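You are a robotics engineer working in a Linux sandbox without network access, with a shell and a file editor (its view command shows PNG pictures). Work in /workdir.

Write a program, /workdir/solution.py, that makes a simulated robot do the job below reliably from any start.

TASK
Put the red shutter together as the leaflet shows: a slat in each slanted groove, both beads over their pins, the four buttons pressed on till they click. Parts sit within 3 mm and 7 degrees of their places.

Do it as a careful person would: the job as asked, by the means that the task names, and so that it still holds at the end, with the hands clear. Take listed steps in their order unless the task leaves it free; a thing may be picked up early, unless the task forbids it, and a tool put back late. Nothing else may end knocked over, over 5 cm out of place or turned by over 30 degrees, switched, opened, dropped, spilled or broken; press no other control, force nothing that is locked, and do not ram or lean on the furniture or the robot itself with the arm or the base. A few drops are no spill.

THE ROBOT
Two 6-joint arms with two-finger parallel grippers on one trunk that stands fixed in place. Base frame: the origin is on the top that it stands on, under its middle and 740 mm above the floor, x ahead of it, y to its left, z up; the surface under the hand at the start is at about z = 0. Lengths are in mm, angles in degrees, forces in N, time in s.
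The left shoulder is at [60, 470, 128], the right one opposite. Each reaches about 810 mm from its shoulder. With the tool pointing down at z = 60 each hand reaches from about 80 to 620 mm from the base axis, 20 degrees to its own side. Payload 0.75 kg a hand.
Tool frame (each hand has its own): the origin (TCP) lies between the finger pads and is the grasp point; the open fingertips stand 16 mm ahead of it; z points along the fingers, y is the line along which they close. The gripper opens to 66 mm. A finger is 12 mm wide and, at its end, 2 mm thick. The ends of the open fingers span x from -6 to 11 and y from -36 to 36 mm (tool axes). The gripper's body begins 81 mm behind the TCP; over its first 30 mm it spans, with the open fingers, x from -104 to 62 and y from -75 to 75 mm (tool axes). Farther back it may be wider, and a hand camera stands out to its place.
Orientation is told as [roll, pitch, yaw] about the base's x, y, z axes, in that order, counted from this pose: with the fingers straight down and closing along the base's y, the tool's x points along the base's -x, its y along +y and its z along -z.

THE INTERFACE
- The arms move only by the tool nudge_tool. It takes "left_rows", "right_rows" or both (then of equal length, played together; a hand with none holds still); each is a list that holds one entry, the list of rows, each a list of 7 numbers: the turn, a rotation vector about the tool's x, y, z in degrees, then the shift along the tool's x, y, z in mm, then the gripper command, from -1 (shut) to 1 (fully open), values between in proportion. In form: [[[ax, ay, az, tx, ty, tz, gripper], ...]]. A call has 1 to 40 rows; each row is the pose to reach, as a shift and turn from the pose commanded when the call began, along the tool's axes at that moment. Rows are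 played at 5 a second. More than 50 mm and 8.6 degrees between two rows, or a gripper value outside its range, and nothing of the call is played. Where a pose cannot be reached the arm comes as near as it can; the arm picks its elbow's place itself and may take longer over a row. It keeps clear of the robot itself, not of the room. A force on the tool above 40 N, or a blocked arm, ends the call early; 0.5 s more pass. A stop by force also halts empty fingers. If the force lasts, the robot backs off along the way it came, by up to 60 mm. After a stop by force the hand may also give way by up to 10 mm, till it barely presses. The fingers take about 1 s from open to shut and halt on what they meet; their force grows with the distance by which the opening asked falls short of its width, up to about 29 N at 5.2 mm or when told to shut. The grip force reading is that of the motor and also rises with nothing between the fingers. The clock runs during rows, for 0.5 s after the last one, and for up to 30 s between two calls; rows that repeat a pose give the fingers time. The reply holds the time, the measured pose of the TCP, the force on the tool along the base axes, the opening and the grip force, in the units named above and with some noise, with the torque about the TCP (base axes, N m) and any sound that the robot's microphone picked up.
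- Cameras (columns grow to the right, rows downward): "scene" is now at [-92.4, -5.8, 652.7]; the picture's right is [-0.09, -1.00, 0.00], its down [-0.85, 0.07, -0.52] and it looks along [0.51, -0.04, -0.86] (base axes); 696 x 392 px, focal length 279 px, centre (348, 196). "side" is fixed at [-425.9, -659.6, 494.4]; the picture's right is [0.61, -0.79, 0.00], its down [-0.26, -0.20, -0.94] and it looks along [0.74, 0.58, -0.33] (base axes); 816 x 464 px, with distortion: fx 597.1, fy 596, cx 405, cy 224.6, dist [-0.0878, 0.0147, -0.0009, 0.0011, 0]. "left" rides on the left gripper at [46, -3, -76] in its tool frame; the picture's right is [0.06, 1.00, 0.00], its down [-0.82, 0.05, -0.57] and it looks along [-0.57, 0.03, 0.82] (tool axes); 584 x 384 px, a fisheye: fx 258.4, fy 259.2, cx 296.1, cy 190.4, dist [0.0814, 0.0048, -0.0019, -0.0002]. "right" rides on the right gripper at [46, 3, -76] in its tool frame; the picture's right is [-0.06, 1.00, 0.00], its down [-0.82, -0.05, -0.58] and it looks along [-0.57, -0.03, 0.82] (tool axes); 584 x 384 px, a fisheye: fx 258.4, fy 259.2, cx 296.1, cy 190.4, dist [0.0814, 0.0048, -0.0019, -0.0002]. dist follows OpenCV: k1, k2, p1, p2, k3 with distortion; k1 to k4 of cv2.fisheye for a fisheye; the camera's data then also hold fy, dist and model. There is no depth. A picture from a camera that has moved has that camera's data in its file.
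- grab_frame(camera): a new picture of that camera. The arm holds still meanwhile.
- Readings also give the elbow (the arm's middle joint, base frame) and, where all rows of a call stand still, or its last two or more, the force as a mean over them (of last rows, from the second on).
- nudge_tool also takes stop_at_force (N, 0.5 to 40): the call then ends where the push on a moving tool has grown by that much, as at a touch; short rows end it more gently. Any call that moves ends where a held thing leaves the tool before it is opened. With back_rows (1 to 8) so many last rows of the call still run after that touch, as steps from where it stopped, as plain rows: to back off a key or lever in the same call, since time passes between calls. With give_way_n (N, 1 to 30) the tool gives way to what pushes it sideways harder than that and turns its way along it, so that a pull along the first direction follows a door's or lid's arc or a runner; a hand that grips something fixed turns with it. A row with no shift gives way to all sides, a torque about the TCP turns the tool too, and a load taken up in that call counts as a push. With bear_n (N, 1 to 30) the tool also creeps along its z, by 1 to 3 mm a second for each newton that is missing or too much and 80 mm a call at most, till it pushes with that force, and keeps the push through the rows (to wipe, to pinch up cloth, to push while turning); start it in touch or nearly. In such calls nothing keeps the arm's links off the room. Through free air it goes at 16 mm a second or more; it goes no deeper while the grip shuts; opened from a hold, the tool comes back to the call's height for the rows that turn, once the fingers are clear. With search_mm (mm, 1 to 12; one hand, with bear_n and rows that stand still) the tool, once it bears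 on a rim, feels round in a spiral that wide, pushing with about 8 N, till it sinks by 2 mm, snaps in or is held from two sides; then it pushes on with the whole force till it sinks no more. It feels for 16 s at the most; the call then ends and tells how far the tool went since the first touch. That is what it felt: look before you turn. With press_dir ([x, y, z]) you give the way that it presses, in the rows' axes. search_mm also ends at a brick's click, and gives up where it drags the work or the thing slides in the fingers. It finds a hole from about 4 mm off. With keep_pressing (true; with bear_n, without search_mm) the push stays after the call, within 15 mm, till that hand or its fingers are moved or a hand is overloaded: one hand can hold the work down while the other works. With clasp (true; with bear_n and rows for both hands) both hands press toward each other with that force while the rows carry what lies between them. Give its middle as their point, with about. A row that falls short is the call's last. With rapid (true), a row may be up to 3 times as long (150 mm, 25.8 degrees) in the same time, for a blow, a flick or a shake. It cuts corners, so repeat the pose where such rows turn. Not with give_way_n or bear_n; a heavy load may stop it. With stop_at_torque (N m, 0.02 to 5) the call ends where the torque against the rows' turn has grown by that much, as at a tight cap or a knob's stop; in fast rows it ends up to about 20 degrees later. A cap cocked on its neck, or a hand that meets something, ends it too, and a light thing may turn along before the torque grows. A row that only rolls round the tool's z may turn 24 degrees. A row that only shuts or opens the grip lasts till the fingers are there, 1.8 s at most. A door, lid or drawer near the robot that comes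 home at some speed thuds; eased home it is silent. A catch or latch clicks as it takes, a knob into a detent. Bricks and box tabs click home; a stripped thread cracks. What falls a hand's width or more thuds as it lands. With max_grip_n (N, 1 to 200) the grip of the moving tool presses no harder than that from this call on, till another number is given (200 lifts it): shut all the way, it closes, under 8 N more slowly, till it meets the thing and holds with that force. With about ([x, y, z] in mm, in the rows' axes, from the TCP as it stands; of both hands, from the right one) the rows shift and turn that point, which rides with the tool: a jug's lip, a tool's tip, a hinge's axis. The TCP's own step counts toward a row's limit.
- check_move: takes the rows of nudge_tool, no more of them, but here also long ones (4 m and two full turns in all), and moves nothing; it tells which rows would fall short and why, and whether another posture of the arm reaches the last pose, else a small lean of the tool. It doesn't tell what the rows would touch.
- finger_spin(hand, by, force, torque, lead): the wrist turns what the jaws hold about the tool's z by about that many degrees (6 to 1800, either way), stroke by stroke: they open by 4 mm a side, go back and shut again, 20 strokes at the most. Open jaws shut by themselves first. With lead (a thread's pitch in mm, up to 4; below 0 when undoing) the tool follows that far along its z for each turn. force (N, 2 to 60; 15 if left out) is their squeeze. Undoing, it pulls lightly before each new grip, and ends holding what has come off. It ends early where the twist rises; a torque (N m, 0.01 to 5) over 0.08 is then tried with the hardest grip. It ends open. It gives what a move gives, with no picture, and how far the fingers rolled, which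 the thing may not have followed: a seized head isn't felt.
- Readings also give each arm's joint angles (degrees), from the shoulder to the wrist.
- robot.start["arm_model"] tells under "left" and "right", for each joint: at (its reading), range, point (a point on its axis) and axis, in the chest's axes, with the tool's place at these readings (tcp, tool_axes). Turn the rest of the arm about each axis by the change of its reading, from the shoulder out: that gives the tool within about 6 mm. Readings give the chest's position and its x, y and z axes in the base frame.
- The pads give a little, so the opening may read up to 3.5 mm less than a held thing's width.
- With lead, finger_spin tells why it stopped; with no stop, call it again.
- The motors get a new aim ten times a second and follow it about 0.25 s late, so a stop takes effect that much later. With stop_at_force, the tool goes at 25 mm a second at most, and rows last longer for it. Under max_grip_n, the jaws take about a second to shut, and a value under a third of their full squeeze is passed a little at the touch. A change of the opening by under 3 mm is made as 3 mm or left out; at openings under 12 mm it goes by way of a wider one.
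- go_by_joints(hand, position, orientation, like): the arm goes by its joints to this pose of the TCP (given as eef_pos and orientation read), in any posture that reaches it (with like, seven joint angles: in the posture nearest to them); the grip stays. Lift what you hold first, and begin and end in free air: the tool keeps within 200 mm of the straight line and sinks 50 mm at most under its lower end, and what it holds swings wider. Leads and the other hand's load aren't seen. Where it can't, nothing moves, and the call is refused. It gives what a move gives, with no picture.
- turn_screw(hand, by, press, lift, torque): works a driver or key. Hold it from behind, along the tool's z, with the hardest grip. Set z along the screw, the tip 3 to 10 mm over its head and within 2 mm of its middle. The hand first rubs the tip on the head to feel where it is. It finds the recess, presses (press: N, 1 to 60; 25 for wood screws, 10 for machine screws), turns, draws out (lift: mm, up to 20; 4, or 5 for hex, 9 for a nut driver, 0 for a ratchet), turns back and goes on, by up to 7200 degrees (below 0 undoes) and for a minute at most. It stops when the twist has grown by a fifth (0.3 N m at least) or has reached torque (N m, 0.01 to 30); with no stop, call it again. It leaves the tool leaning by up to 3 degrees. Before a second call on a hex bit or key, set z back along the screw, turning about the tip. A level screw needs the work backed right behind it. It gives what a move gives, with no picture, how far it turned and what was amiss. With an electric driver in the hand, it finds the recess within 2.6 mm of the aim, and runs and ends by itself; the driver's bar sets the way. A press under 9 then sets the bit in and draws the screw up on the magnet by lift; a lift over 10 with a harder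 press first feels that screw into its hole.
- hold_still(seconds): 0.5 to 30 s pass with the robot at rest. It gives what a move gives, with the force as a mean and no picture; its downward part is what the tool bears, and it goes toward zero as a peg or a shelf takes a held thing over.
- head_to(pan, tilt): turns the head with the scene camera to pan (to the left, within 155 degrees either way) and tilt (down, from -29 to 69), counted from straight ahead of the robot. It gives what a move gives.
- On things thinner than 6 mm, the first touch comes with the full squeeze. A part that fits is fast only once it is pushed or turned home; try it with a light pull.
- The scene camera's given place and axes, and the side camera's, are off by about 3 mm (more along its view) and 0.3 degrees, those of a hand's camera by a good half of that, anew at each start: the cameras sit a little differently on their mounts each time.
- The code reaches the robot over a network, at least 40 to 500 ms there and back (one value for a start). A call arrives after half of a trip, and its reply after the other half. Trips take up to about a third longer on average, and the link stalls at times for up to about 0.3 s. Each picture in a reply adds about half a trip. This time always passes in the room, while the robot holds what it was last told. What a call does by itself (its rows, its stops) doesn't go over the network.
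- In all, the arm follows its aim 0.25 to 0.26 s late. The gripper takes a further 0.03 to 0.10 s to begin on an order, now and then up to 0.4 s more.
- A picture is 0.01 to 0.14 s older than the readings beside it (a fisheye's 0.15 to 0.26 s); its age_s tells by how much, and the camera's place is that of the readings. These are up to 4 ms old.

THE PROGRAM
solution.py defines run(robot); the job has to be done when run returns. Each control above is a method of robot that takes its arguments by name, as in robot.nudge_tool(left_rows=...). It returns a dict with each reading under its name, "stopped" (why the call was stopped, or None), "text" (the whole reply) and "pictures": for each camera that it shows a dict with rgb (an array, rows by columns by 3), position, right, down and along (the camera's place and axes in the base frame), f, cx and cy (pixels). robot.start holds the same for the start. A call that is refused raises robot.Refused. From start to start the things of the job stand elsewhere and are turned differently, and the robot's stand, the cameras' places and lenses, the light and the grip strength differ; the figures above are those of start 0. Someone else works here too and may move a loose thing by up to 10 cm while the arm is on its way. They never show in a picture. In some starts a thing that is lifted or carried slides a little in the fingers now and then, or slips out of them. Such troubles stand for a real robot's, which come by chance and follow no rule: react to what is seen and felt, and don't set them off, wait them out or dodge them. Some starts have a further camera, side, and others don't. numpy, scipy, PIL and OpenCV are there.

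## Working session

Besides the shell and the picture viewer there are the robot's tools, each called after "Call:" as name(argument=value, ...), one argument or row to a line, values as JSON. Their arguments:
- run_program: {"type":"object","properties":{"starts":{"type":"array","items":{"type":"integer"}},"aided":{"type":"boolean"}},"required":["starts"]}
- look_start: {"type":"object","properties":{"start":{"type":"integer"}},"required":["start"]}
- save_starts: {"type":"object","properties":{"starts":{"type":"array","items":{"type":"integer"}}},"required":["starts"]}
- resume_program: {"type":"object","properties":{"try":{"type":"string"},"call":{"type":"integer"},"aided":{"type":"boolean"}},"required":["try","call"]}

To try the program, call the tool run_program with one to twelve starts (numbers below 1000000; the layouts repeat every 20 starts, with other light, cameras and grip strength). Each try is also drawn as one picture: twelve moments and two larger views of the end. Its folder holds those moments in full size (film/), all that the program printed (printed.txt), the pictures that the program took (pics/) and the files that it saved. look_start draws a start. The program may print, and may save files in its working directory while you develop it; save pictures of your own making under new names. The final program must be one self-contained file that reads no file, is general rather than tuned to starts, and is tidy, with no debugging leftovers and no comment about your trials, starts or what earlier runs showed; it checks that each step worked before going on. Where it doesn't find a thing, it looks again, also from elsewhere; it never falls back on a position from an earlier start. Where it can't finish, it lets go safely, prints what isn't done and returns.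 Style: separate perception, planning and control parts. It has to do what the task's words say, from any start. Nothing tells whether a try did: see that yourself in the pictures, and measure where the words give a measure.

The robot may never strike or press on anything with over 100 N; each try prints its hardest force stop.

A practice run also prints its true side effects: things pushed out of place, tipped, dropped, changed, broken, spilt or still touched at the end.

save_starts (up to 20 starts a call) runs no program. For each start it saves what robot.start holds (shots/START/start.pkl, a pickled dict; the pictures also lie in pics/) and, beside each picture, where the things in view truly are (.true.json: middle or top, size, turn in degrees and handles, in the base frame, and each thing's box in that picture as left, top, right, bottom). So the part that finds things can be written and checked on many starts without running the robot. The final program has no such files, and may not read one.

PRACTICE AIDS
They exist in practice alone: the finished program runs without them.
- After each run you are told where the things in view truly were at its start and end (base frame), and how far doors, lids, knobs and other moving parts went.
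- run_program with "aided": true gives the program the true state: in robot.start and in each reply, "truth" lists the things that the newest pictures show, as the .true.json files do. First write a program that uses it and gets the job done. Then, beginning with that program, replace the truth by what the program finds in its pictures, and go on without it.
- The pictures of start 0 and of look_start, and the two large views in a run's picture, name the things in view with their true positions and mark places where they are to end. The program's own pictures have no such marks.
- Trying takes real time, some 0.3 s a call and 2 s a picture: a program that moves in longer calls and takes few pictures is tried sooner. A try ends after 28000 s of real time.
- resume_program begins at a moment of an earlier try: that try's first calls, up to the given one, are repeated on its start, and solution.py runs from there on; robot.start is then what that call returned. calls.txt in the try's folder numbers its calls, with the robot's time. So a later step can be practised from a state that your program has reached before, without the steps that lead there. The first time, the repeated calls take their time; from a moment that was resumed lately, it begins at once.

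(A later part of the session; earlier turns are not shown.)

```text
start 13: the program ran to its end; ended at 718 s after 277 calls; force stops 0; side effects: none; picture: runs/021_start13/film.png
truly, at the start (base frame, mm): shutter slat middle [316.0, 356.0, 24.0], turned -90.0 degrees; shutter slat middle [314.0, 322.0, 24.0], turned -90.0 degrees; shutter slat middle [312.0, 288.0, 24.0], turned -90.0 degrees; shutter slat middle [310.0, 254.0, 24.0], turned -90.0 degrees; shutter slat middle [308.0, 220.0, 24.0], turned -90.0 degrees; shutter slat middle [466.0, -321.0, 24.0], turned -90.0 degrees; shutter slat middle [463.0, -355.0, 24.0], turned -90.0 degrees; shutter slat middle [461.0, -388.0, 24.0], turned -90.0 degrees; shutter slat middle [458.0, -422.0, 24.0], turned -90.0 degrees; cover bead middle [187.0, -88.0, 17.0], turned -97.0 degrees; cover bead middle [236.0, -94.0, 17.0], turned -97.0 degrees; wooden button middle [186.0, 282.0, 8.0], turned 161.0 degrees; wooden button middle [291.0, 452.0, 8.0], turned -151.0 degrees; wooden button middle [253.0, -312.0, 8.0], turned -169.0 degrees; wooden button middle [115.0, -365.0, 8.0], turned 146.0 degrees; red shutter frame middle [390.0, -30.0, 40.0], turned -90.0 degrees
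truly, at the end (base frame, mm): shutter slat middle [389.0, 93.0, 32.0], turned -90.0 degrees; shutter slat middle [389.0, -39.0, 32.0], turned -90.0 degrees; shutter slat middle [390.0, -6.0, 32.0], turned -90.0 degrees; shutter slat middle [389.0, 27.0, 32.0], turned -90.0 degrees; shutter slat middle [389.0, 60.0, 32.0], turned -90.0 degrees; shutter slat middle [458.0, -253.0, 24.0], turned -81.0 degrees; shutter slat middle [389.0, -72.0, 32.0], turned 90.0 degrees; shutter slat middle [390.0, -105.0, 32.0], turned 90.0 degrees; shutter slat middle [390.0, -138.0, 32.0], turned 90.0 degrees; cover bead middle [187.0, -88.0, 17.0], turned -97.0 degrees; cover bead middle [236.0, -94.0, 17.0], turned -97.0 degrees; wooden button middle [186.0, 282.0, 8.0], turned 161.0 degrees; wooden button middle [291.0, 452.0, 8.0], turned -151.0 degrees; wooden button middle [253.0, -312.0, 8.0], turned -169.0 degrees; wooden button middle [115.0, -365.0, 8.0], turned 146.0 degrees; slat comb middle [312.0, 287.0, 9.0], turned -94.0 degrees
> [ 0. 56. 32.] left 0 t=451
c177 p49  PASS
   p50 held d [ 0.6 -0.  -0.7 -0.   0.1 -0.2] 62/0.88 
   p51 offered [ 0.1  1.3  0.8 -0.   0.   0.1] 70/0.88
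   p52 held d [-1.2  0.1 -1.1  0.  -0.5  0.3] 54/0.88 
   above [ 0.1  0.4 47.3  0.  -0.3 -0. ] right
   p53 stage [-0.4  0.2 30.9 -0.2 -0.1 -0.2] F [-5.9, -7.0, 0.7] d [-0.   0.   0.2  0.  -0.1  0.1] 55/0.86 
   last [-0.2 -0.2 21.2 -0.1 -0.1 -0.2] F [-5.6, -6.8, 0.2]
   p54 seated [ 0.4 -0.2 -0.9  0.1  0.2 -0. ] 341/0.96 67/0.98
c198 p54 TAKE slat [310. 219.  24.] -> [ 0. 90. 32.] left 0 t=522
c204 p55  PASS
   p56 held d [-0.8 -0.1 -0.5 -0.   0.7 -0.2] 64/0.92 
   p57 offered [ 1.2  1.7  1.7 -0.  -0.   0. ] 78/0.94
   p58 held d [ 0.5  0.1 -1.4  0.   0.3  0.3] 57/0.90 
   above [-0.2 -1.  47.3 -0.1  0.2  0. ] right
   p59 stage [ 0.5  0.7 37.9  0.2 -1.8  0.1] F [-5.5, -7.7, 3.0] d [-0.1  0.3 -3.5 -0.2 -1.9 -0.2] 57/0.86 
   MISS
Setback: a slat missed its seat.
   p60 held d [-0.  -0.2 -0.  -0.  -0.1  0.3] 54/0.85 
   above [ 0.3 -0.2 47.9 -0.   0.  -0.2] right
   p61 stage [-0.3  0.8 30.4  0.5 -4.5  0. ] F [-7.2, -6.6, 1.8] d [-0.9  0.3  1.4 -0.4 -4.6 -0.3] 46/0.79 
   MISS
Setback: a slat missed its seat.
   p62 held d [ 0.9 -0.2 -1.7 -0.   4.8  0.3] 51/0.85 
   above [ 0.5  0.  47.7 -0.2 -0.1 -0.2] right
   p63 stage [-0.6  0.7 31.1  0.1 -0.  -0.2] F [-5.6, -8.8, 1.6] d [-0.  -0.   0.1  0.  -0.1  0. ] 47/0.83 
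   last [ 0.1  1.3 21.3  0.1  0.  -0.1] F [-5.6, -8.2, 0.1]
   p64 seated [ 0.3 -0.4 -1.7  0.2 -0.1 -0.1] 296/0.94 58/0.90
c241 p64 TAKE slat [320. 354.  24.] -> [  0. 122.  32.] left 10 t=620
   p66 held d [ 4.3  0.  -0.3 -0.  -2.2  0.1] 48/0.74 
   above [ 0.  -0.6 45.3  0.2  0.2 -0.2] left
   p67 stage [-0.3  0.6 37.3 -0.  -4.1  0. ] F [8.5, -17.0, 1.4] d [-2.2  0.1 -2.1 -0.1 -3.9 -0. ] 42/0.75 
   MISS
Setback: a slat missed its seat.
c253 p67  PASS
   p68 held d [-0.9 -0.2  1.6  0.   1.4  0.1] 42/0.83 
   p69 offered [-4.5 -2.  -4.9  1.3  1.1 -0.1] 59/0.79
   p70 held d [ 1.6 -0.  -0.7  0.   0.8  0.3] 51/0.83 
   above [-1.6 -1.  45.8 -0.1  0.3  0.1] right
   p71 stage [ 0.1  0.8 32.1 -0.2  1.1 -0.1] F [-8.1, -10.1, 0.4] d [ 0.4 -0.1 -1.7  0.3  1.2  0.2] 45/0.79 
   last [-1.3 -0.  20.6 -0.3  0.3 -0.2] F [-2.6, -2.4, 4.0]
   p72 seated [ 0.1 -0.1 -1.2  0.   0.2  0. ] 252/0.90 56/0.93
Setback: no slat is in reach.
Giving up: too much went wrong.
Not done: 1 of 9 slats are not in place.
Not done: 2 of 2 beads are not in place.
Not done: 4 of 4 buttons are not in place.
END real 928 cpu 124

start 14: the program ran to its end; ended at 944 s after 358 calls; force stops 0; side effects: none; picture: runs/021_start14/film.png
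truly, at the start (base frame, mm): shutter slat middle [270.0, 445.0, 24.0], turned -90.0 degrees; shutter slat middle [267.0, 411.0, 24.0], turned -90.0 degrees; shutter slat middle [264.0, 377.0, 24.0], turned -90.0 degrees; shutter slat middle [261.0, 343.0, 24.0], turned -90.0 degrees; shutter slat middle [258.0, 309.0, 24.0], turned -90.0 degrees; shutter slat middle [381.0, -246.0, 24.0], turned -90.0 degrees; shutter slat middle [378.0, -280.0, 24.0], turned -90.0 degrees; shutter slat middle [374.0, -314.0, 24.0], turned -90.0 degrees; shutter slat middle [370.0, -348.0, 24.0], turned -90.0 degrees; cover bead middle [190.0, 82.0, 17.0], turned -94.0 degrees; cover bead middle [239.0, 78.0, 17.0], turned -94.0 degrees; wooden button middle [431.0, 422.0, 8.0], turned 52.0 degrees; wooden button middle [102.0, 230.0, 8.0], turned -30.0 degrees; wooden button middle [258.0, -399.0, 8.0], turned 2.0 degrees; wooden button middle [250.0, -177.0, 8.0], turned 177.0 degrees; slat comb middle [376.0, -297.0, 9.0], turned -96.0 degrees
truly, at the end (base frame, mm): shutter slat middle [391.0, 44.0, 32.0], turned -90.0 degrees; shutter slat middle [391.0, 77.0, 32.0], turned -90.0 degrees; shutter slat middle [391.0, 110.0, 32.0], turned 90.0 degrees; shutter slat middle [390.0, 143.0, 32.0], turned 90.0 degrees; shutter slat middle [390.0, 176.0, 32.0], turned 90.0 degrees; shutter slat middle [390.0, -55.0, 32.0], turned 90.0 degrees; shutter slat middle [390.0, 11.0, 32.0], turned 90.0 degrees; shutter slat middle [391.0, -22.0, 32.0], turned 90.0 degrees; shutter slat middle [391.0, -88.0, 32.0], turned 90.0 degrees; cover bead middle [477.0, 20.0, 56.0], turned -90.0 degrees; cover bead middle [304.0, 21.0, 56.0], turned -90.0 degrees; wooden button middle [304.0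, 150.0, 68.0], turned -2.0 degrees; wooden button middle [476.0, 150.0, 68.0], turned 10.0 degrees; wooden button middle [304.0, -110.0, 68.0], turned 41.0 degrees; wooden button middle [476.0, -110.0, 68.0], turned 180.0 degrees; slat comb middle [264.0, 378.0, 9.0], turned -95.0 degrees
 0.2  0. ] 182/0.93 183/0.94 160/0.81 162/0.80 158/0.78 154/0.73 
   last [ 0.5 -0.1  3.1  0.   0.1  0.1] F [0.3, 2.6, 3.2]
c252 p66 TAKE button [ 251. -179.    8.] -> [  86. -130.   68.] right 0 t=680
   p68 standing d [ 0.3 -0.2  0.2  0.   0.   0. ] F [-3.3, -2.3, -3.2] 23/0.81 
   above [-0.4  0.5 14.9  0.   0.1  0. ] right
   p69 stage [ 0.1  0.5  7.   0.1  0.9 -0. ] F [8.7, 6.2, 11.5] d [ 0.3  0.1 -0.4 -0.   0.9  0.1] 22/0.77 
   last [-0.3  0.5  3.7  0.   0.1  0. ] F [13.8, 11.9, 1.0]
   p70 seated [ 0.  -0.   0.4 -0.  -0.  -0. ] 27/1.00 32/0.89
  [277] nudge_tool  heard: snap
   push 7.0 [477.0, -109.5, 94.0] [-6.5, -5.1, 5.1]
c278 p70 TAKE button [101. 227.   8.] -> [ 86. 130.  68.] left 0 t=749
   p72 standing d [-0.2  0.   0.2  0.  -0.  -0. ] F [3.5, -3.1, 14.4] 35/0.97 
   above [-0.  -0.4 14.5 -0.1 -0.   0.1] left
   p73 stage [ 0.1 -0.3  8.1 -0.  -0.   0.1] F [1.0, -1.3, 7.0] d [ 0.  -0.1  0.   0.  -0.  -0. ] 38/0.97 
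   last [ 1.3 -0.3  6.9 -0.1 -0.3  0.1] F [2.5, -1.7, 10.1]
   p74 seated [-0.4 -0.3  0.  -0.  -0.  -0. ] 26/0.96 31/0.86
   push 7.0 [480.0, 148.2, 92.0] [-5.1, 3.8, 8.7]
   push 12.0 [480.0, 148.5, 91.8] [2.4, -1.2, 16.8]
  [303] nudge_tool  heard: snap
   push 17.0 [479.9, 148.1, 90.9] [1.0, -0.5, 20.3]
c304 p74 TAKE button [ 260. -400.    8.] -> [ -86. -130.   68.] right 0 t=815
   p76 standing d [ 0.5 -0.2 -0.5 -0.  -0.  -0. ] F [1.5, 2.8, 13.1] 33/0.92 
   above [-0.  -0.1 15.1  0.1 -0.   0. ] right
   p77 stage [-0.2 -0.3  6.3  0.1 -0.2  0. ] F [1.7, 2.3, 3.9] d [-0.1 -0.   0.  -0.  -0.  -0. ] 29/0.89 
   last [-0.5 -0.2  2.4  0.1 -0.2  0. ] F [0.6, 2.6, 3.8]
   p78 seated [-0.2 -0.3  2.  -0.1  0.1 -0. ] 47/0.98 30/0.83
   push 7.0 [304.0, -109.4, 95.0] [3.1, 3.9, 14.5]
   push 12.0 [304.3, -109.8, 94.7] [-1.5, -2.5, 14.2]
  [331] nudge_tool  heard: snap
   push 17.0 [304.2, -109.4, 94.0] [-1.2, -0.2, 21.3]
c332 p78 TAKE button [432. 419.   8.] -> [-86. 130.  68.] left 0 t=882
   p80 standing d [ 0.3  0.  -0.5  0.  -0.   0. ] F [0.6, -0.4, 13.8] 33/0.88 
   above [ 0.   0.2 14.6  0.  -0.2  0. ] left
   p81 stage [ 0.5  0.   7.9  0.  -0.4  0.1] F [0.1, 0.4, 8.7] d [ 0. -0.  0.  0. -0. -0.] 37/0.97 
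   last [ 0.   0.4  2.9  0.1 -0.3  0.1] F [0.3, -1.1, 2.8]
   p82 seated [ 0.2  0.2  1.9  0.1  0.1 -0. ] 47/0.98 31/0.86
   push 7.0 [306.8, 147.4, 91.9] [-0.4, -0.3, 11.1]
   push 12.0 [306.5, 147.5, 91.7] [1.9, -3.2, 17.0]
  [356] nudge_tool  heard: snap
   push 17.0 [306.2, 147.9, 91.1] [-0.2, 0.5, 17.4]
END real 1184 cpu 158

start 15: the program ran to its end; ended at 1140 s after 423 calls; force stops 1, the hardest at 60 N; side effects: none; picture: runs/021_start15/film.png
truly, at the start (base frame, mm): shutter slat middle [302.0, 303.0, 24.0], turned -90.0 degrees; shutter slat middle [299.0, 270.0, 24.0], turned -90.0 degrees; shutter slat middle [296.0, 236.0, 24.0], turned -90.0 degrees; shutter slat middle [293.0, 202.0, 24.0], turned -90.0 degrees; shutter slat middle [290.0, 168.0, 24.0], turned -90.0 degrees; shutter slat middle [428.0, -365.0, 24.0], turned 0.0 degrees; shutter slat middle [430.0, -399.0, 24.0], turned 0.0 degrees; shutter slat middle [433.0, -433.0, 24.0], turned 0.0 degrees; shutter slat middle [436.0, -467.0, 24.0], turned 0.0 degrees; cover bead middle [157.0, -99.0, 17.0], turned -95.0 degrees; cover bead middle [206.0, -103.0, 17.0], turned -95.0 degrees; wooden button middle [330.0, 392.0, 8.0], turned -113.0 degrees; wooden button middle [243.0, 411.0, 8.0], turned 36.0 degrees; wooden button middle [253.0, -540.0, 8.0], turned 108.0 degrees; wooden button middle [271.0, -334.0, 8.0], turned 141.0 degrees; red shutter frame middle [390.0, -80.0, 40.0], turned -90.0 degrees
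truly, at the end (base frame, mm): shutter slat middle [391.0, -56.0, 32.0], turned -90.0 degrees; shutter slat middle [390.0, -23.0, 32.0], turned -90.0 degrees; shutter slat middle [390.0, 43.0, 32.0], turned -90.0 degrees; shutter slat middle [391.0, 76.0, 32.0], turned -90.0 degrees; shutter slat middle [391.0, 10.0, 32.0], turned -90.0 degrees; shutter slat middle [391.0, -89.0, 32.0], turned 90.0 degrees; shutter slat middle [390.0, -122.0, 32.0], turned 90.0 degrees; shutter slat middle [391.0, -155.0, 32.0], turned 90.0 degrees; shutter slat middle [391.0, -188.0, 32.0], turned 90.0 degrees; cover bead middle [477.0, -78.0, 56.0], turned -90.0 degrees; cover bead middle [305.0, -80.0, 56.0], turned -90.0 degrees; wooden button middle [477.0, 51.0, 68.0], turned -155.0 degrees; wooden button middle [305.0, 51.0, 68.0], turned 2.0 degrees; wooden button middle [305.0, -209.0, 68.0], turned 152.0 degrees; wooden button middle [477.0, -209.0, 68.0], turned 151.0 degrees; slat comb middle [432.0, -419.0, 9.0], turned -85.0 degrees
86 
   above [-0.4 -0.4 13.6 -0.   0.   0. ] right
   p79 stage [-0.2  0.4  5.8  0.1 -0.2 -0. ] F [0.8, 0.4, 3.4] d [ 0.  -0.  -0.   0.   0.1 -0. ] 28/0.82 
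   last [ 0.6  0.4  3.3 -0.1 -0.4  0.1] F [-0.4, 0.1, 3.7]
   p80 seated [-0.4  0.1  2.4 -0.2  0.1  0. ] 45/0.93 32/0.89
  [332] nudge_tool  heard: snap
   push 7.0 [480.2, -210.2, 91.0] [3.3, 1.4, 15.2]
c333 p80 TAKE button [324. 396.   8.] -> [ 86. 130.  68.] left 14 t=917
Setback: a button is not where it was.
c338 p82 look button [324. 396.   0.] lacking 0
c338 p82 TAKE button [411. 379.   8.] -> [ 86. 130.  68.] left 14 t=931
   p84 standing d [-0.1  0.1  0.7 -0.  -0.   0. ] F [8.0, -8.5, 13.3] 32/0.93 
   above [-0.3 -0.  16.7 -0.   0.1  0. ] left
   p85 stage [-0.4  0.1  3.5 -0.   0.1 -0.1] F [-0.9, -0.5, 2.9] d [ 0.1 -0.   0.   0.  -0.  -0. ] 28/0.93 
   last [ 0.2 -0.   1.5 -0.  -0.1 -0.1] F [5.2, -4.8, 6.7]
   p86 seated [ 0.1 -0.1  1.3 -0.   0.   0. ] 45/1.00 34/1.00
   push 7.0 [477.3, 45.9, 96.4] [0.8, -1.6, 11.3]
   push 12.000000000000002 [476.1, 46.9, 95.7] [-4.6, 3.8, 15.0]
   push 17.0 [474.9, 48.0, 95.1] [5.8, -5.2, 22.8]
   push 22.0 [472.0, 50.6, 94.2] [1.0, -2.2, 24.9]
   push 26.000000000000004 [468.5, 54.0, 92.9] [-1.0, 0.6, 26.1]
  [368] nudge_tool stopped in row 2 (left hand): the force on the tool passed its limit at 60 N (the readings are from after the stop); the commanded pose is now the mea heard: snap
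   push 29.0 [460.4, 58.4, 77.7] [2.4, -1.9, 1.5]
c369 p86 TAKE button [ 259. -537.    8.] -> [ -86. -130.   68.] right 0 t=1002
   p88 standing d [ 1.3 -0.1 -1.4 -0.  -0.  -0. ] F [-1.5, -0.3, 13.6] 33/0.95 
   above [ 1.5  0.3 13.7 -0.   0.   0.1] right
   p89 stage [ 2.6  0.2  6.7 -0.1  0.   0.1] F [-0.1, -0.8, 8.1] d [0. 0. 0. 0. 0. 0.] 19/0.52 NOFIT
   last [ 2.3 -0.3  6.3 -0.  -0.7  0. ] F [1.8, 0.3, 13.2]
   p90 seated [ 0.4 -0.2  3.1 -0.1  0.1  0. ] 43/0.91 29/0.81
  [396] nudge_tool  heard: snap
   push 7.0 [308.6, -211.6, 90.4] [1.8, 0.5, 13.4]
c397 p90 TAKE button [238. 413.   8.] -> [-86. 130.  68.] left 0 t=1074
   p92 standing d [ 0.5  0.1  0.3 -0.  -0.  -0. ] F [0.8, -2.3, 14.2] 33/0.95 
   above [ 0.1  0.1 14.7 -0.   0.   0.1] left
   p93 stage [ 0.6  0.2  8.  -0.1 -0.1  0. ] F [0.7, -2.5, 7.5] d [ 0.1 -0.  -0.  -0.   0.1 -0. ] 34/0.94 
   last [ 0.3  0.6  3.1  0.  -0.1 -0. ] F [1.4, -1.2, 4.1]
   p94 seated [ 1.   0.8  0.6 -0.   0.   0. ] 26/0.96 31/0.86
  [421] nudge_tool  heard: snap
   push 7.0 [299.8, 43.2, 92.0] [2.1, -3.4, 13.4]
END real 1364 cpu 160

start 16: the program ran to its end; ended at 658 s after 270 calls; force stops 0; side effects: none; picture: runs/021_start16/film.png
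truly, at the start (base frame, mm): shutter slat middle [451.0, 407.0, 24.0], turned -90.0 degrees; shutter slat middle [450.0, 374.0, 24.0], turned -90.0 degrees; shutter slat middle [450.0, 340.0, 24.0], turned -90.0 degrees; shutter slat middle [449.0, 306.0, 24.0], turned -90.0 degrees; shutter slat middle [449.0, 272.0, 24.0], turned -90.0 degrees; shutter slat middle [356.0, -237.0, 24.0], turned -90.0 degrees; shutter slat middle [353.0, -271.0, 24.0], turned -90.0 degrees; shutter slat middle [351.0, -305.0, 24.0], turned -90.0 degrees; shutter slat middle [348.0, -339.0, 24.0], turned -90.0 degrees; cover bead middle [156.0, -26.0, 17.0], turned -85.0 degrees; cover bead middle [205.0, -22.0, 17.0], turned -85.0 degrees; wooden button middle [140.0, 206.0, 8.0], turned -92.0 degrees; wooden button middle [264.0, 454.0, 8.0], turned -168.0 degrees; wooden button middle [460.0, -400.0, 8.0], turned -31.0 degrees; wooden button middle [125.0, -303.0, 8.0], turned 171.0 degrees; slat comb middle [352.0, -288.0, 9.0], turned -94.0 degrees
truly, at the end (base frame, mm): shutter slat middle [415.0, 108.0, 35.0], turned -94.0 degrees; shutter slat middle [390.0, 44.0, 32.0], turned -90.0 degrees; shutter slat middle [390.0, 77.0, 32.0], turned -90.0 degrees; shutter slat middle [450.0, 304.0, 24.0], turned 92.0 degrees; shutter slat middle [214.0, 279.0, 18.0], turned 90.0 degrees; shutter slat middle [390.0, 11.0, 32.0], turned 90.0 degrees; shutter slat middle [390.0, -22.0, 32.0], turned 90.0 degrees; shutter slat middle [390.0, -55.0, 32.0], turned 90.0 degrees; shutter slat middle [390.0, -88.0, 32.0], turned 90.0 degrees; cover bead middle [156.0, -26.0, 17.0], turned -85.0 degrees; cover bead middle [205.0, -22.0, 17.0], turned -85.0 degrees; wooden button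 middle [140.0, 206.0, 8.0], turned -92.0 degrees; wooden button middle [264.0, 454.0, 8.0], turned -168.0 degrees; wooden button middle [460.0, -400.0, 8.0], turned -31.0 degrees; wooden button middle [125.0, -303.0, 8.0], turned 171.0 degrees; slat comb middle [352.0, -289.0, 9.0], turned -94.0 degrees
.3  0.3 -0.2 -0.4 -0.1] 63/0.78 
   above [ 0.1 -0.2 48.5 -0.2 -0.1  0.2] left
   p50 stage [ 7.4  0.7 34.7 -1.3  5.6  0.1] F [7.1, -13.9, 2.2] d [-7.5 -0.2  4.2  0.2  5.9 -0.1] 57/0.76 
   MISS
Setback: a slat missed its seat.
   p51 held d [-5.1  0.1  2.4 -0.3  0.4  0.1] 65/0.77 
   above [-0.4 -0.4 46.8 -0.   0.1 -0.1] left
   p52 stage [ 2.6  2.1 36.6 -1.5  2.1  0.1] F [6.0, -13.6, 4.9] d [-1.6 -0.1  4.3  0.1  2.8 -0. ] 66/0.80 
   MISS
Setback: a slat missed its seat.
   p53 held d [-0.1  0.   0.1 -0.  -0.  -0.1] 67/0.80 
   above [-0.1 -0.1 46.3  0.1  0.  -0.2] left
   p54 stage [ 2.8  0.8 37.  -1.1  1.9 -0.2] F [4.3, -12.5, 4.0] d [-2.3 -0.1  3.   0.1  2.3 -0. ] 66/0.80 
   MISS
Setback: a slat missed its seat.
   p55 held d [-4.7  0.2  1.7 -0.3  0.7  0.1] 68/0.77 
   above [ 0.1  0.5 46.4  0.  -0.1  0.2] left
   p56 stage [-1.   1.5 40.2 -1.1  4.2 -0.1] F [4.5, -12.5, 4.5] d [ 1.  -0.2  0.4 -0.1  4.8  0.2] 65/0.81 
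   MISS
Setback: a slat missed its seat.
c205 p56  PASS
   p57 held d [ 0.3 -0.2 -0.4 -0.   0.1 -0.2] 64/0.88 
   p58 offered [0. 0. 0. 0. 0. 0.] 67/0.56
   p59 held d [0. 0. 0. 0. 0. 0.] 52/0.54 NOFIT
   above [ 0.1 -0.1 46.6 -0.1  0.1 -0.3] right
   p60 stage [ 0.2  1.5 33.2  0.2 -0.2  0.1] F [-5.8, -10.0, 1.3] d [0. 0. 0. 0. 0. 0.] 56/0.58 NOFIT
   last [ 0.   2.2 23.6  0.6 -0.2  0.1] F [-7.1, -12.0, 0.9]
   p61 seated None 275/0.85 2/0.02
   p62 seated None 326/0.85 3/0.02
Setback: a slat is not in its seat.
c232 p63 look slat [394. 109.   0.] lacking 1
c236 p65 look slat [ 200. -580.   24.] lacking 1
c238 p66 look slat [ -24. -571.   24.] lacking 1
c241 p67 look slat [-145. -344.   24.] lacking 1
c244 p68 look slat [162. 571.  24.] lacking 1
c246 p69 look slat [-131.  581.   24.] lacking 1
c246 p69 TAKE slat [453. 272.  24.] -> [ 0. 90. 32.] left 10 t=596
   p71 held d [ 5.4 -0.1 -2.2 -0.4 -0.9  0.2] 50/0.73 
   above [-0.4 -0.4 48.  -0.2 -0.2 -0. ] left
   p72 stage [-2.2  0.3 36.  -0.4 -0.1  0.3] F [6.0, -12.5, 1.4] d [0. 0. 0. 0. 0. 0.] 44/0.70 NOFIT
   MISS
Setback: a slat missed its seat.
   p73 held d [-4.5  0.2 -3.3 -0.4 -7.5  0. ] 50/0.73 
   above [ 0.5  0.9 48.4 -0.1 -0.   0.2] left
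   p74 stage [-0.1  1.3 37.5  0.1 -8.1  1. ] F [7.2, -14.0, 1.3] d [-1.6  0.6 -2.1 -0.4 -7.9 -0.3] 48/0.80 
   MISS
Setback: a slat missed its seat.
Giving up: too much went wrong.
c265 p74  SET DOWN
Not done: 3 of 9 slats are not in place.
Not done: 2 of 2 beads are not in place.
Not done: 4 of 4 buttons are not in place.
END real 966 cpu 176

start 17: the program ran to its end; ended at 988 s after 416 calls; force stops 4, the hardest at 40 N; side effects: none; picture: runs/021_start17/film.png
truly, at the start (base frame, mm): shutter slat middle [464.0, 342.0, 24.0], turned 0.0 degrees; shutter slat middle [470.0, 309.0, 24.0], turned 0.0 degrees; shutter slat middle [476.0, 275.0, 24.0], turned 0.0 degrees; shutter slat middle [482.0, 242.0, 24.0], turned 0.0 degrees; shutter slat middle [489.0, 208.0, 24.0], turned 0.0 degrees; shutter slat middle [465.0, -379.0, 24.0], turned 0.0 degrees; shutter slat middle [446.0, -407.0, 24.0], turned 0.0 degrees; shutter slat middle [426.0, -435.0, 24.0], turned 0.0 degrees; shutter slat middle [407.0, -463.0, 24.0], turned 0.0 degrees; cover bead middle [169.0, -105.0, 17.0], turned -91.0 degrees; cover bead middle [218.0, -106.0, 17.0], turned -91.0 degrees; wooden button middle [249.0, 100.0, 8.0], turned -165.0 degrees; wooden button middle [283.0, 404.0, 8.0], turned 144.0 degrees; wooden button middle [192.0, -313.0, 8.0], turned -161.0 degrees; wooden button middle [248.0, -401.0, 8.0], turned 91.0 degrees; red shutter frame middle [390.0, -80.0, 40.0], turned -90.0 degrees
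truly, at the end (base frame, mm): shutter slat middle [389.0, -55.0, 32.0], turned -90.0 degrees; shutter slat middle [389.0, -22.0, 32.0], turned -90.0 degrees; shutter slat middle [389.0, 11.0, 32.0], turned -90.0 degrees; shutter slat middle [389.0, 44.0, 32.0], turned -90.0 degrees; shutter slat middle [389.0, 77.0, 32.0], turned -90.0 degrees; shutter slat middle [389.0, -88.0, 32.0], turned 90.0 degrees; shutter slat middle [390.0, -121.0, 32.0], turned 90.0 degrees; shutter slat middle [389.0, -154.0, 32.0], turned 90.0 degrees; shutter slat middle [390.0, -187.0, 32.0], turned 90.0 degrees; cover bead middle [476.0, -78.0, 56.0], turned -90.0 degrees; cover bead middle [303.0, -79.0, 56.0], turned -90.0 degrees; wooden button middle [475.0, 51.0, 69.0], turned -149.0 degrees; wooden button middle [283.0, 404.0, 8.0], turned 144.0 degrees; wooden button middle [192.0, -313.0, 8.0], turned -161.0 degrees; wooden button middle [476.0, -209.0, 68.0], turned 108.0 degrees; slat comb middle [435.0, -422.0, 9.0], turned -125.0 degrees
sed its limit at 40 N (the readings are from after the stop); the commanded pose is now the mea 
   push 26.0 [474.9, 45.8, 96.6] [-3.9, 4.3, -0.9]
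Setback: a button did not click.
   p81 seated [-0.1  0.4  0.8 -0.1 -0.1  0. ] 23/0.88 34/0.97
   push 7.000000000000001 [477.9, 45.4, 96.1] [5.5, -5.8, 16.5]
   push 12.000000000000002 [477.1, 46.0, 95.3] [8.0, -7.7, 19.6]
   push 17.0 [476.9, 46.0, 95.3] [0.5, 1.1, 17.5]
   push 22.0 [477.0, 46.1, 95.2] [9.8, -9.5, 27.2]
   push 26.0 [477.0, 46.1, 95.1] [9.7, -9.5, 30.7]
  [373] nudge_tool stopped in row 2 (left hand): the force on the tool passed its limit at 40 N (the readings are from after the stop); the commanded pose is now the mea 
   push 29.0 [478.0, 47.7, 96.6] [-6.0, 5.3, -0.7]
Setback: a button did not click.
   p82 seated [ 0.1  0.3  0.7 -0.   0.1  0. ] 23/0.92 33/0.94
   push 7.000000000000001 [475.3, 46.0, 95.8] [0.3, 0.7, 10.2]
   push 12.000000000000002 [475.1, 46.1, 95.6] [5.8, -4.9, 15.4]
   push 17.0 [473.2, 47.3, 94.9] [4.3, -2.5, 19.0]
   push 22.0 [472.4, 47.9, 94.8] [2.9, -2.7, 24.0]
  [386] nudge_tool stopped in row 2 (left hand): the force on the tool passed its limit at 40 N (the readings are from after the stop); the commanded pose is now the mea 
   push 26.0 [472.6, 48.4, 95.9] [-3.7, 5.0, 0.1]
Setback: a button did not click.
   p83 seated [-0.1  0.2 -0.7 -0.   0.  -0. ] 23/0.96 33/0.92
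   push 7.000000000000001 [476.5, 44.5, 95.9] [-4.9, 6.6, 9.9]
   push 12.000000000000002 [475.8, 44.4, 95.6] [5.3, -5.6, 20.3]
   push 17.0 [475.5, 44.7, 95.3] [6.2, -7.9, 25.0]
   push 22.0 [475.8, 45.0, 95.3] [-1.2, 2.0, 21.0]
   push 26.0 [474.9, 46.0, 95.4] [6.9, -6.3, 31.2]
  [400] nudge_tool stopped in row 2 (left hand): the force on the tool passed its limit at 40 N (the readings are from after the stop); the commanded pose is now the mea 
   push 29.0 [474.3, 45.3, 96.7] [-4.2, 3.6, 0.7]
Setback: a button did not click.
   p84 seated [-0.1  0.3 -1.3  0.   0.   0. ] 26/1.00 31/0.86
   push 7.000000000000001 [475.5, 45.4, 96.1] [-1.5, 2.2, 11.3]
   push 12.000000000000002 [474.7, 46.1, 95.4] [2.7, -1.8, 16.7]
   push 17.0 [474.7, 46.2, 95.4] [12.1, -12.5, 22.5]
   push 22.0 [474.7, 46.3, 95.3] [3.5, -1.8, 21.8]
   push 26.0 [474.7, 46.4, 95.2] [8.6, -7.8, 29.4]
   push 29.0 [472.4, 48.5, 94.6] [-2.0, 3.1, 29.8]
Setback: a button did not click.
Giving up: too much went wrong.
Not done: 2 of 4 buttons are not in place.
Not done: the last button is not known to be home.
END real 1274 cpu 144

start 18: the program ran to its end; ended at 744 s after 326 calls; force stops 0; side effects: none; picture: runs/021_start18/film.png
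truly, at the start (base frame, mm): shutter slat middle [381.0, 301.0, 24.0], turned -90.0 degrees; shutter slat middle [375.0, 268.0, 24.0], turned -90.0 degrees; shutter slat middle [370.0, 234.0, 24.0], turned -90.0 degrees; shutter slat middle [364.0, 201.0, 24.0], turned -90.0 degrees; shutter slat middle [358.0, 167.0, 24.0], turned -90.0 degrees; shutter slat middle [490.0, -355.0, 24.0], turned -90.0 degrees; shutter slat middle [492.0, -389.0, 24.0], turned -90.0 degrees; shutter slat middle [494.0, -423.0, 24.0], turned -90.0 degrees; shutter slat middle [496.0, -457.0, 24.0], turned -90.0 degrees; cover bead middle [205.0, -110.0, 17.0], turned -92.0 degrees; cover bead middle [254.0, -111.0, 17.0], turned -92.0 degrees; wooden button middle [152.0, 160.0, 8.0], turned -87.0 degrees; wooden button middle [191.0, 388.0, 8.0], turned 74.0 degrees; wooden button middle [291.0, -430.0, 8.0], turned -86.0 degrees; wooden button middle [247.0, -470.0, 8.0], turned 137.0 degrees; red shutter frame middle [390.0, -80.0, 40.0], turned -90.0 degrees
truly, at the end (base frame, mm): shutter slat middle [390.0, -56.0, 32.0], turned -90.0 degrees; shutter slat middle [391.0, -23.0, 32.0], turned -90.0 degrees; shutter slat middle [390.0, 10.0, 32.0], turned -90.0 degrees; shutter slat middle [390.0, 43.0, 32.0], turned -90.0 degrees; shutter slat middle [389.0, 76.0, 32.0], turned -90.0 degrees; shutter slat middle [390.0, -89.0, 32.0], turned 90.0 degrees; shutter slat middle [390.0, -122.0, 32.0], turned 90.0 degrees; shutter slat middle [390.0, -188.0, 32.0], turned 90.0 degrees; shutter slat middle [390.0, -155.0, 32.0], turned 90.0 degrees; cover bead middle [303.0, -80.0, 56.0], turned -90.0 degrees; cover bead middle [477.0, -79.0, 56.0], turned -90.0 degrees;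 wooden button middle [152.0, 160.0, 8.0], turned -87.0 degrees; wooden button middle [224.0, 360.0, 8.0], turned 74.0 degrees; wooden button middle [291.0, -430.0, 8.0], turned -86.0 degrees; wooden button middle [476.0, -210.0, 68.0], turned 178.0 degrees; slat comb middle [492.0, -405.0, 9.0], turned -87.0 degrees
0.92 
   above [-0.9  0.9 47.5  0.1  0.1  0. ] right
   p61 stage [-0.5 -0.2 30.7  0.1 -0.1 -0. ] F [-5.9, -9.0, 0.4] d [-0.   0.   0.2  0.  -0.1  0. ] 50/0.91 
   last [-0.6 -0.4 22.1  0.1 -0.1 -0. ] F [-6.5, -8.9, 0.0]
   p62 seated [ 0.  -0.2 -1.3  0.1  0.1 -0.1] 253/0.94 33/0.90
c243 p62 TAKE bead [ 256. -112.   17.] -> [86.  0. 56.] right 0 t=557
   p64 held d [ 0.3 -0.7 -0.9 -0.   0.4  0.4] 166/0.96 167/0.95 146/0.76 146/0.75 147/0.78 140/0.70 
   above [ 0.3  0.6 25.5  0.3 -0.2  0.1] right
   p65 stage [-0.  -0.1 19.  -0.   0.3  0. ] F [-2.3, -2.4, 12.8] d [ 0.3  0.1  0.5  0.   0.6 -0.1] 178/0.96 176/0.96 154/0.81 174/0.96 150/0.79 126/0.46 
   MISS
Setback: a bead missed its seat.
   p66 held d [-0.2  0.   0.2  0.  -0.1  0. ] 168/0.90 172/0.92 157/0.80 172/0.90 158/0.78 147/0.69 
   above [-0.5  1.2 24.3  0.2 -0.1  0.2] right
   p67 stage [-0.3  0.1 12.4  0.   0.3  0.1] F [-0.1, 0.0, 2.8] d [ 0.3  0.  -0.3  0.   0.3 -0. ] 168/0.96 168/0.95 143/0.80 150/0.85 140/0.79 137/0.71 
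   last [ 0.1  0.   2.9 -0.1 -0.1 -0. ] F [1.2, -0.4, 4.3]
c270 p67 TAKE bead [ 207. -111.   17.] -> [-86.   0.  56.] left 0 t=613
   p69 held d [ 0.9 -0.5 -0.4 -0.   0.2  0.3] 199/0.91 198/0.90 199/0.91 191/0.85 181/0.79 160/0.47 
   above [ 0.4  0.2 24.6  0.1  0.  -0.1] left
   p70 stage [-0.3 -0.3 11.7 -0.1  0.2  0. ] F [2.3, -4.0, 4.0] d [ 0.2  0.1  0.1 -0.   0.  -0. ] 206/0.92 207/0.92 188/0.81 201/0.87 184/0.80 178/0.70 
   last [-0.5 -0.3  2.6 -0.   0.1  0. ] F [1.2, -2.5, 3.8]
c286 p70 TAKE button [ 248. -471.    8.] -> [  86. -130.   68.] right 0 t=650
   p72 standing d [ 0.3 -0.   0.  -0.   0.   0. ] F [2.7, 0.7, 13.8] 29/0.83 
   above [ 0.2  0.6 14.6  0.  -0.2  0.3] right
   p73 stage [-0.1  0.5  8.2  0.  -0.2  0.3] F [0.8, 0.5, 8.1] d [-0. -0. -0. -0.  0. -0.] 32/0.85 
   last [ 0.8  0.6  7.5  0.  -0.5  0.2] F [0.4, 0.3, 10.9]
   p74 seated [-0.5  0.3  0.1 -0.  -0.   0. ] 27/1.00 29/0.81
   push 6.999999999999999 [478.5, -207.8, 93.3] [0.6, -0.9, 9.0]
   push 12.0 [478.1, -208.2, 93.1] [2.8, 1.7, 16.2]
  [314] nudge_tool  heard: snap
   push 17.0 [478.3, -208.0, 92.4] [5.1, 2.8, 22.2]
c315 p74 TAKE button [186. 387.   8.] -> [ 86. 130.  68.] left -14 t=714
Setback: a pose is out of reach.
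Setback: a pose is out of reach.
Setback: a pose is out of reach.
Setback: a pose is out of reach.
Setback: a pose is out of reach.
Setback: a pose is out of reach.
Giving up: too much went wrong.
c321 p75  SET DOWN
Not done: 3 of 4 buttons are not in place.
END real 964 cpu 134

start 19: the program ran to its end; ended at 855 s after 370 calls; force stops 0; side effects: none; picture: runs/021_start19/film.png
truly, at the start (base frame, mm): shutter slat middle [309.0, 403.0, 24.0], turned -127.0 degrees; shutter slat middle [328.0, 376.0, 24.0], turned -127.0 degrees; shutter slat middle [348.0, 348.0, 24.0], turned -127.0 degrees; shutter slat middle [368.0, 320.0, 24.0], turned -127.0 degrees; shutter slat middle [387.0, 293.0, 24.0], turned -127.0 degrees; shutter slat middle [239.0, -266.0, 24.0], turned -90.0 degrees; shutter slat middle [250.0, -298.0, 24.0], turned -90.0 degrees; shutter slat middle [260.0, -330.0, 24.0], turned -90.0 degrees; shutter slat middle [271.0, -363.0, 24.0], turned -90.0 degrees; cover bead middle [190.0, -22.0, 17.0], turned -91.0 degrees; cover bead middle [239.0, -22.0, 17.0], turned -91.0 degrees; wooden button middle [78.0, 219.0, 8.0], turned 90.0 degrees; wooden button middle [190.0, 254.0, 8.0], turned 77.0 degrees; wooden button middle [88.0, -90.0, 8.0], turned -64.0 degrees; wooden button middle [440.0, -281.0, 8.0], turned 27.0 degrees; red shutter frame middle [390.0, 20.0, 40.0], turned -90.0 degrees
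truly, at the end (base frame, mm): shutter slat middle [391.0, 177.0, 32.0], turned 90.0 degrees; shutter slat middle [390.0, 45.0, 32.0], turned -90.0 degrees; shutter slat middle [390.0, 78.0, 32.0], turned -90.0 degrees; shutter slat middle [391.0, 144.0, 32.0], turned 90.0 degrees; shutter slat middle [391.0, 111.0, 32.0], turned 90.0 degrees; shutter slat middle [391.0, 12.0, 32.0], turned 90.0 degrees; shutter slat middle [390.0, -21.0, 32.0], turned 90.0 degrees; shutter slat middle [390.0, -54.0, 32.0], turned 90.0 degrees; shutter slat middle [390.0, -87.0, 32.0], turned 90.0 degrees; cover bead middle [477.0, 20.0, 56.0], turned -90.0 degrees; cover bead middle [305.0, 21.0, 56.0], turned -90.0 degrees; wooden button middle [305.0, 151.0, 68.0], turned 107.0 degrees; wooden button middle [477.0, 151.0, 68.0], turned 97.0 degrees; wooden button middle [476.0, -109.0, 68.0], turned -112.0 degrees; wooden button middle [304.0, -109.0, 68.0], turned 69.0 degrees; slat comb middle [347.0, 349.0, 9.0], turned -55.0 degrees
.2 14.   0.   0.1  0.2] F [1.6, -1.3, 3.2] d [ 0.4  0.1  0.1 -0.  -0.  -0. ] 209/0.90 209/0.90 190/0.81 194/0.81 191/0.80 186/0.77 
   last [-0.1  0.2  3.8  0.  -0.   0.2] F [0.9, -1.2, 3.6]
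c257 p66 TAKE button [ 87. -90.   8.] -> [  86. -130.   68.] right 0 t=612
   p68 standing d [-0.1 -0.1  1.3  0.   0.   0. ] F [12.6, 11.8, 3.7] 26/1.00 
   above [-0.3  0.4 14.7  0.   0.1  0.2] right
   p69 stage [0.4 0.8 7.4 0.1 0.2 0.1] F [3.5, 3.3, 8.2] d [ 0.1  0.1  0.   0.  -0.   0. ] 26/0.85 
   last [ 0.2  0.7  4.2  0.1 -0.3  0.2] F [3.2, 3.1, -2.7]
   p70 seated [-0.7  0.8  1.1 -0.  -0.   0. ] 27/1.00 30/0.83
   push 7.0 [477.9, -106.6, 92.7] [7.8, 7.1, 13.1]
  [283] nudge_tool  heard: snap
   push 12.0 [478.1, -106.6, 91.9] [6.8, 6.8, 18.4]
c284 p70 TAKE button [192. 255.   8.] -> [ 86. 130.  68.] left 0 t=674
   p72 standing d [ 0.3  0.1 -0.6  0.  -0.   0. ] F [2.7, -2.0, 10.7] 36/0.97 
   above [-0.1 -0.4 15.4  0.   0.  -0. ] left
   p73 stage [-0.5 -0.2  7.8  0.  -0.1  0. ] F [2.6, -2.3, 7.2] d [-0.  -0.1  0.   0.  -0.  -0. ] 36/0.97 
   last [-0.5  0.1  3.6  0.   0.1 -0.1] F [-0.4, 0.7, 4.4]
   p74 seated [-0.1  0.3 -0.3 -0.  -0.  -0. ] 27/0.96 32/0.89
   push 7.0 [479.6, 153.3, 93.7] [2.4, -2.9, 12.3]
  [311] nudge_tool  heard: snap
   push 12.0 [480.0, 153.4, 92.8] [-0.7, -0.5, 15.2]
c312 p74 TAKE button [ 438. -283.    8.] -> [ -86. -130.   68.] right 0 t=736
   p76 standing d [ 0.5 -0.2 -0.9 -0.  -0.  -0. ] F [0.5, 0.6, 12.7] 32/0.91 
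   above [-0.3 -0.4 14.  -0.  -0.   0.2] right
   p77 stage [-0.1  0.2  6.7  0.1 -0.1  0.3] F [1.2, 1.4, 3.5] d [-0.   0.1  0.  -0.  -0.   0. ] 33/0.92 
   last [-0.1 -0.2  3.2  0.1 -0.1  0.3] F [0.4, -0.3, 2.2]
   p78 seated [ 0.2 -0.   2.8 -0.1  0.1  0. ] 47/0.98 30/0.83
   push 7.0 [302.2, -105.4, 92.4] [0.0, 0.1, 9.8]
  [339] nudge_tool  heard: snap
   push 12.0 [302.0, -105.5, 91.3] [3.3, 4.7, 18.0]
c340 p78 TAKE button [ 80. 220.   8.] -> [-86. 130.  68.] left 0 t=795
   p80 standing d [-0.   0.1 -0.4 -0.  -0.  -0. ] F [1.3, 0.0, 14.9] 35/0.94 
   above [ 0.7 -0.8 15.  -0.  -0.1 -0.3] left
   p81 stage [ 0.2  1.   7.5 -0.   0.1  0.1] F [0.1, -0.7, 7.0] d [ 0.   0.  -0.   0.   0.1  0. ] 35/0.92 
   last [0.2 0.7 2.4 0.1 0.  0.2] F [-0.2, -1.2, 2.6]
   p82 seated [ 0.4  0.9  2.7  0.2  0.2 -0. ] 49/1.00 32/0.89
   push 7.0 [306.2, 153.5, 93.9] [-0.5, -0.6, 11.2]
   push 12.0 [306.1, 153.5, 93.7] [2.3, -3.8, 18.8]
  [368] nudge_tool  heard: snap
   push 17.0 [306.5, 153.9, 92.9] [2.6, -2.8, 24.9]
END real 1096 cpu 148
```

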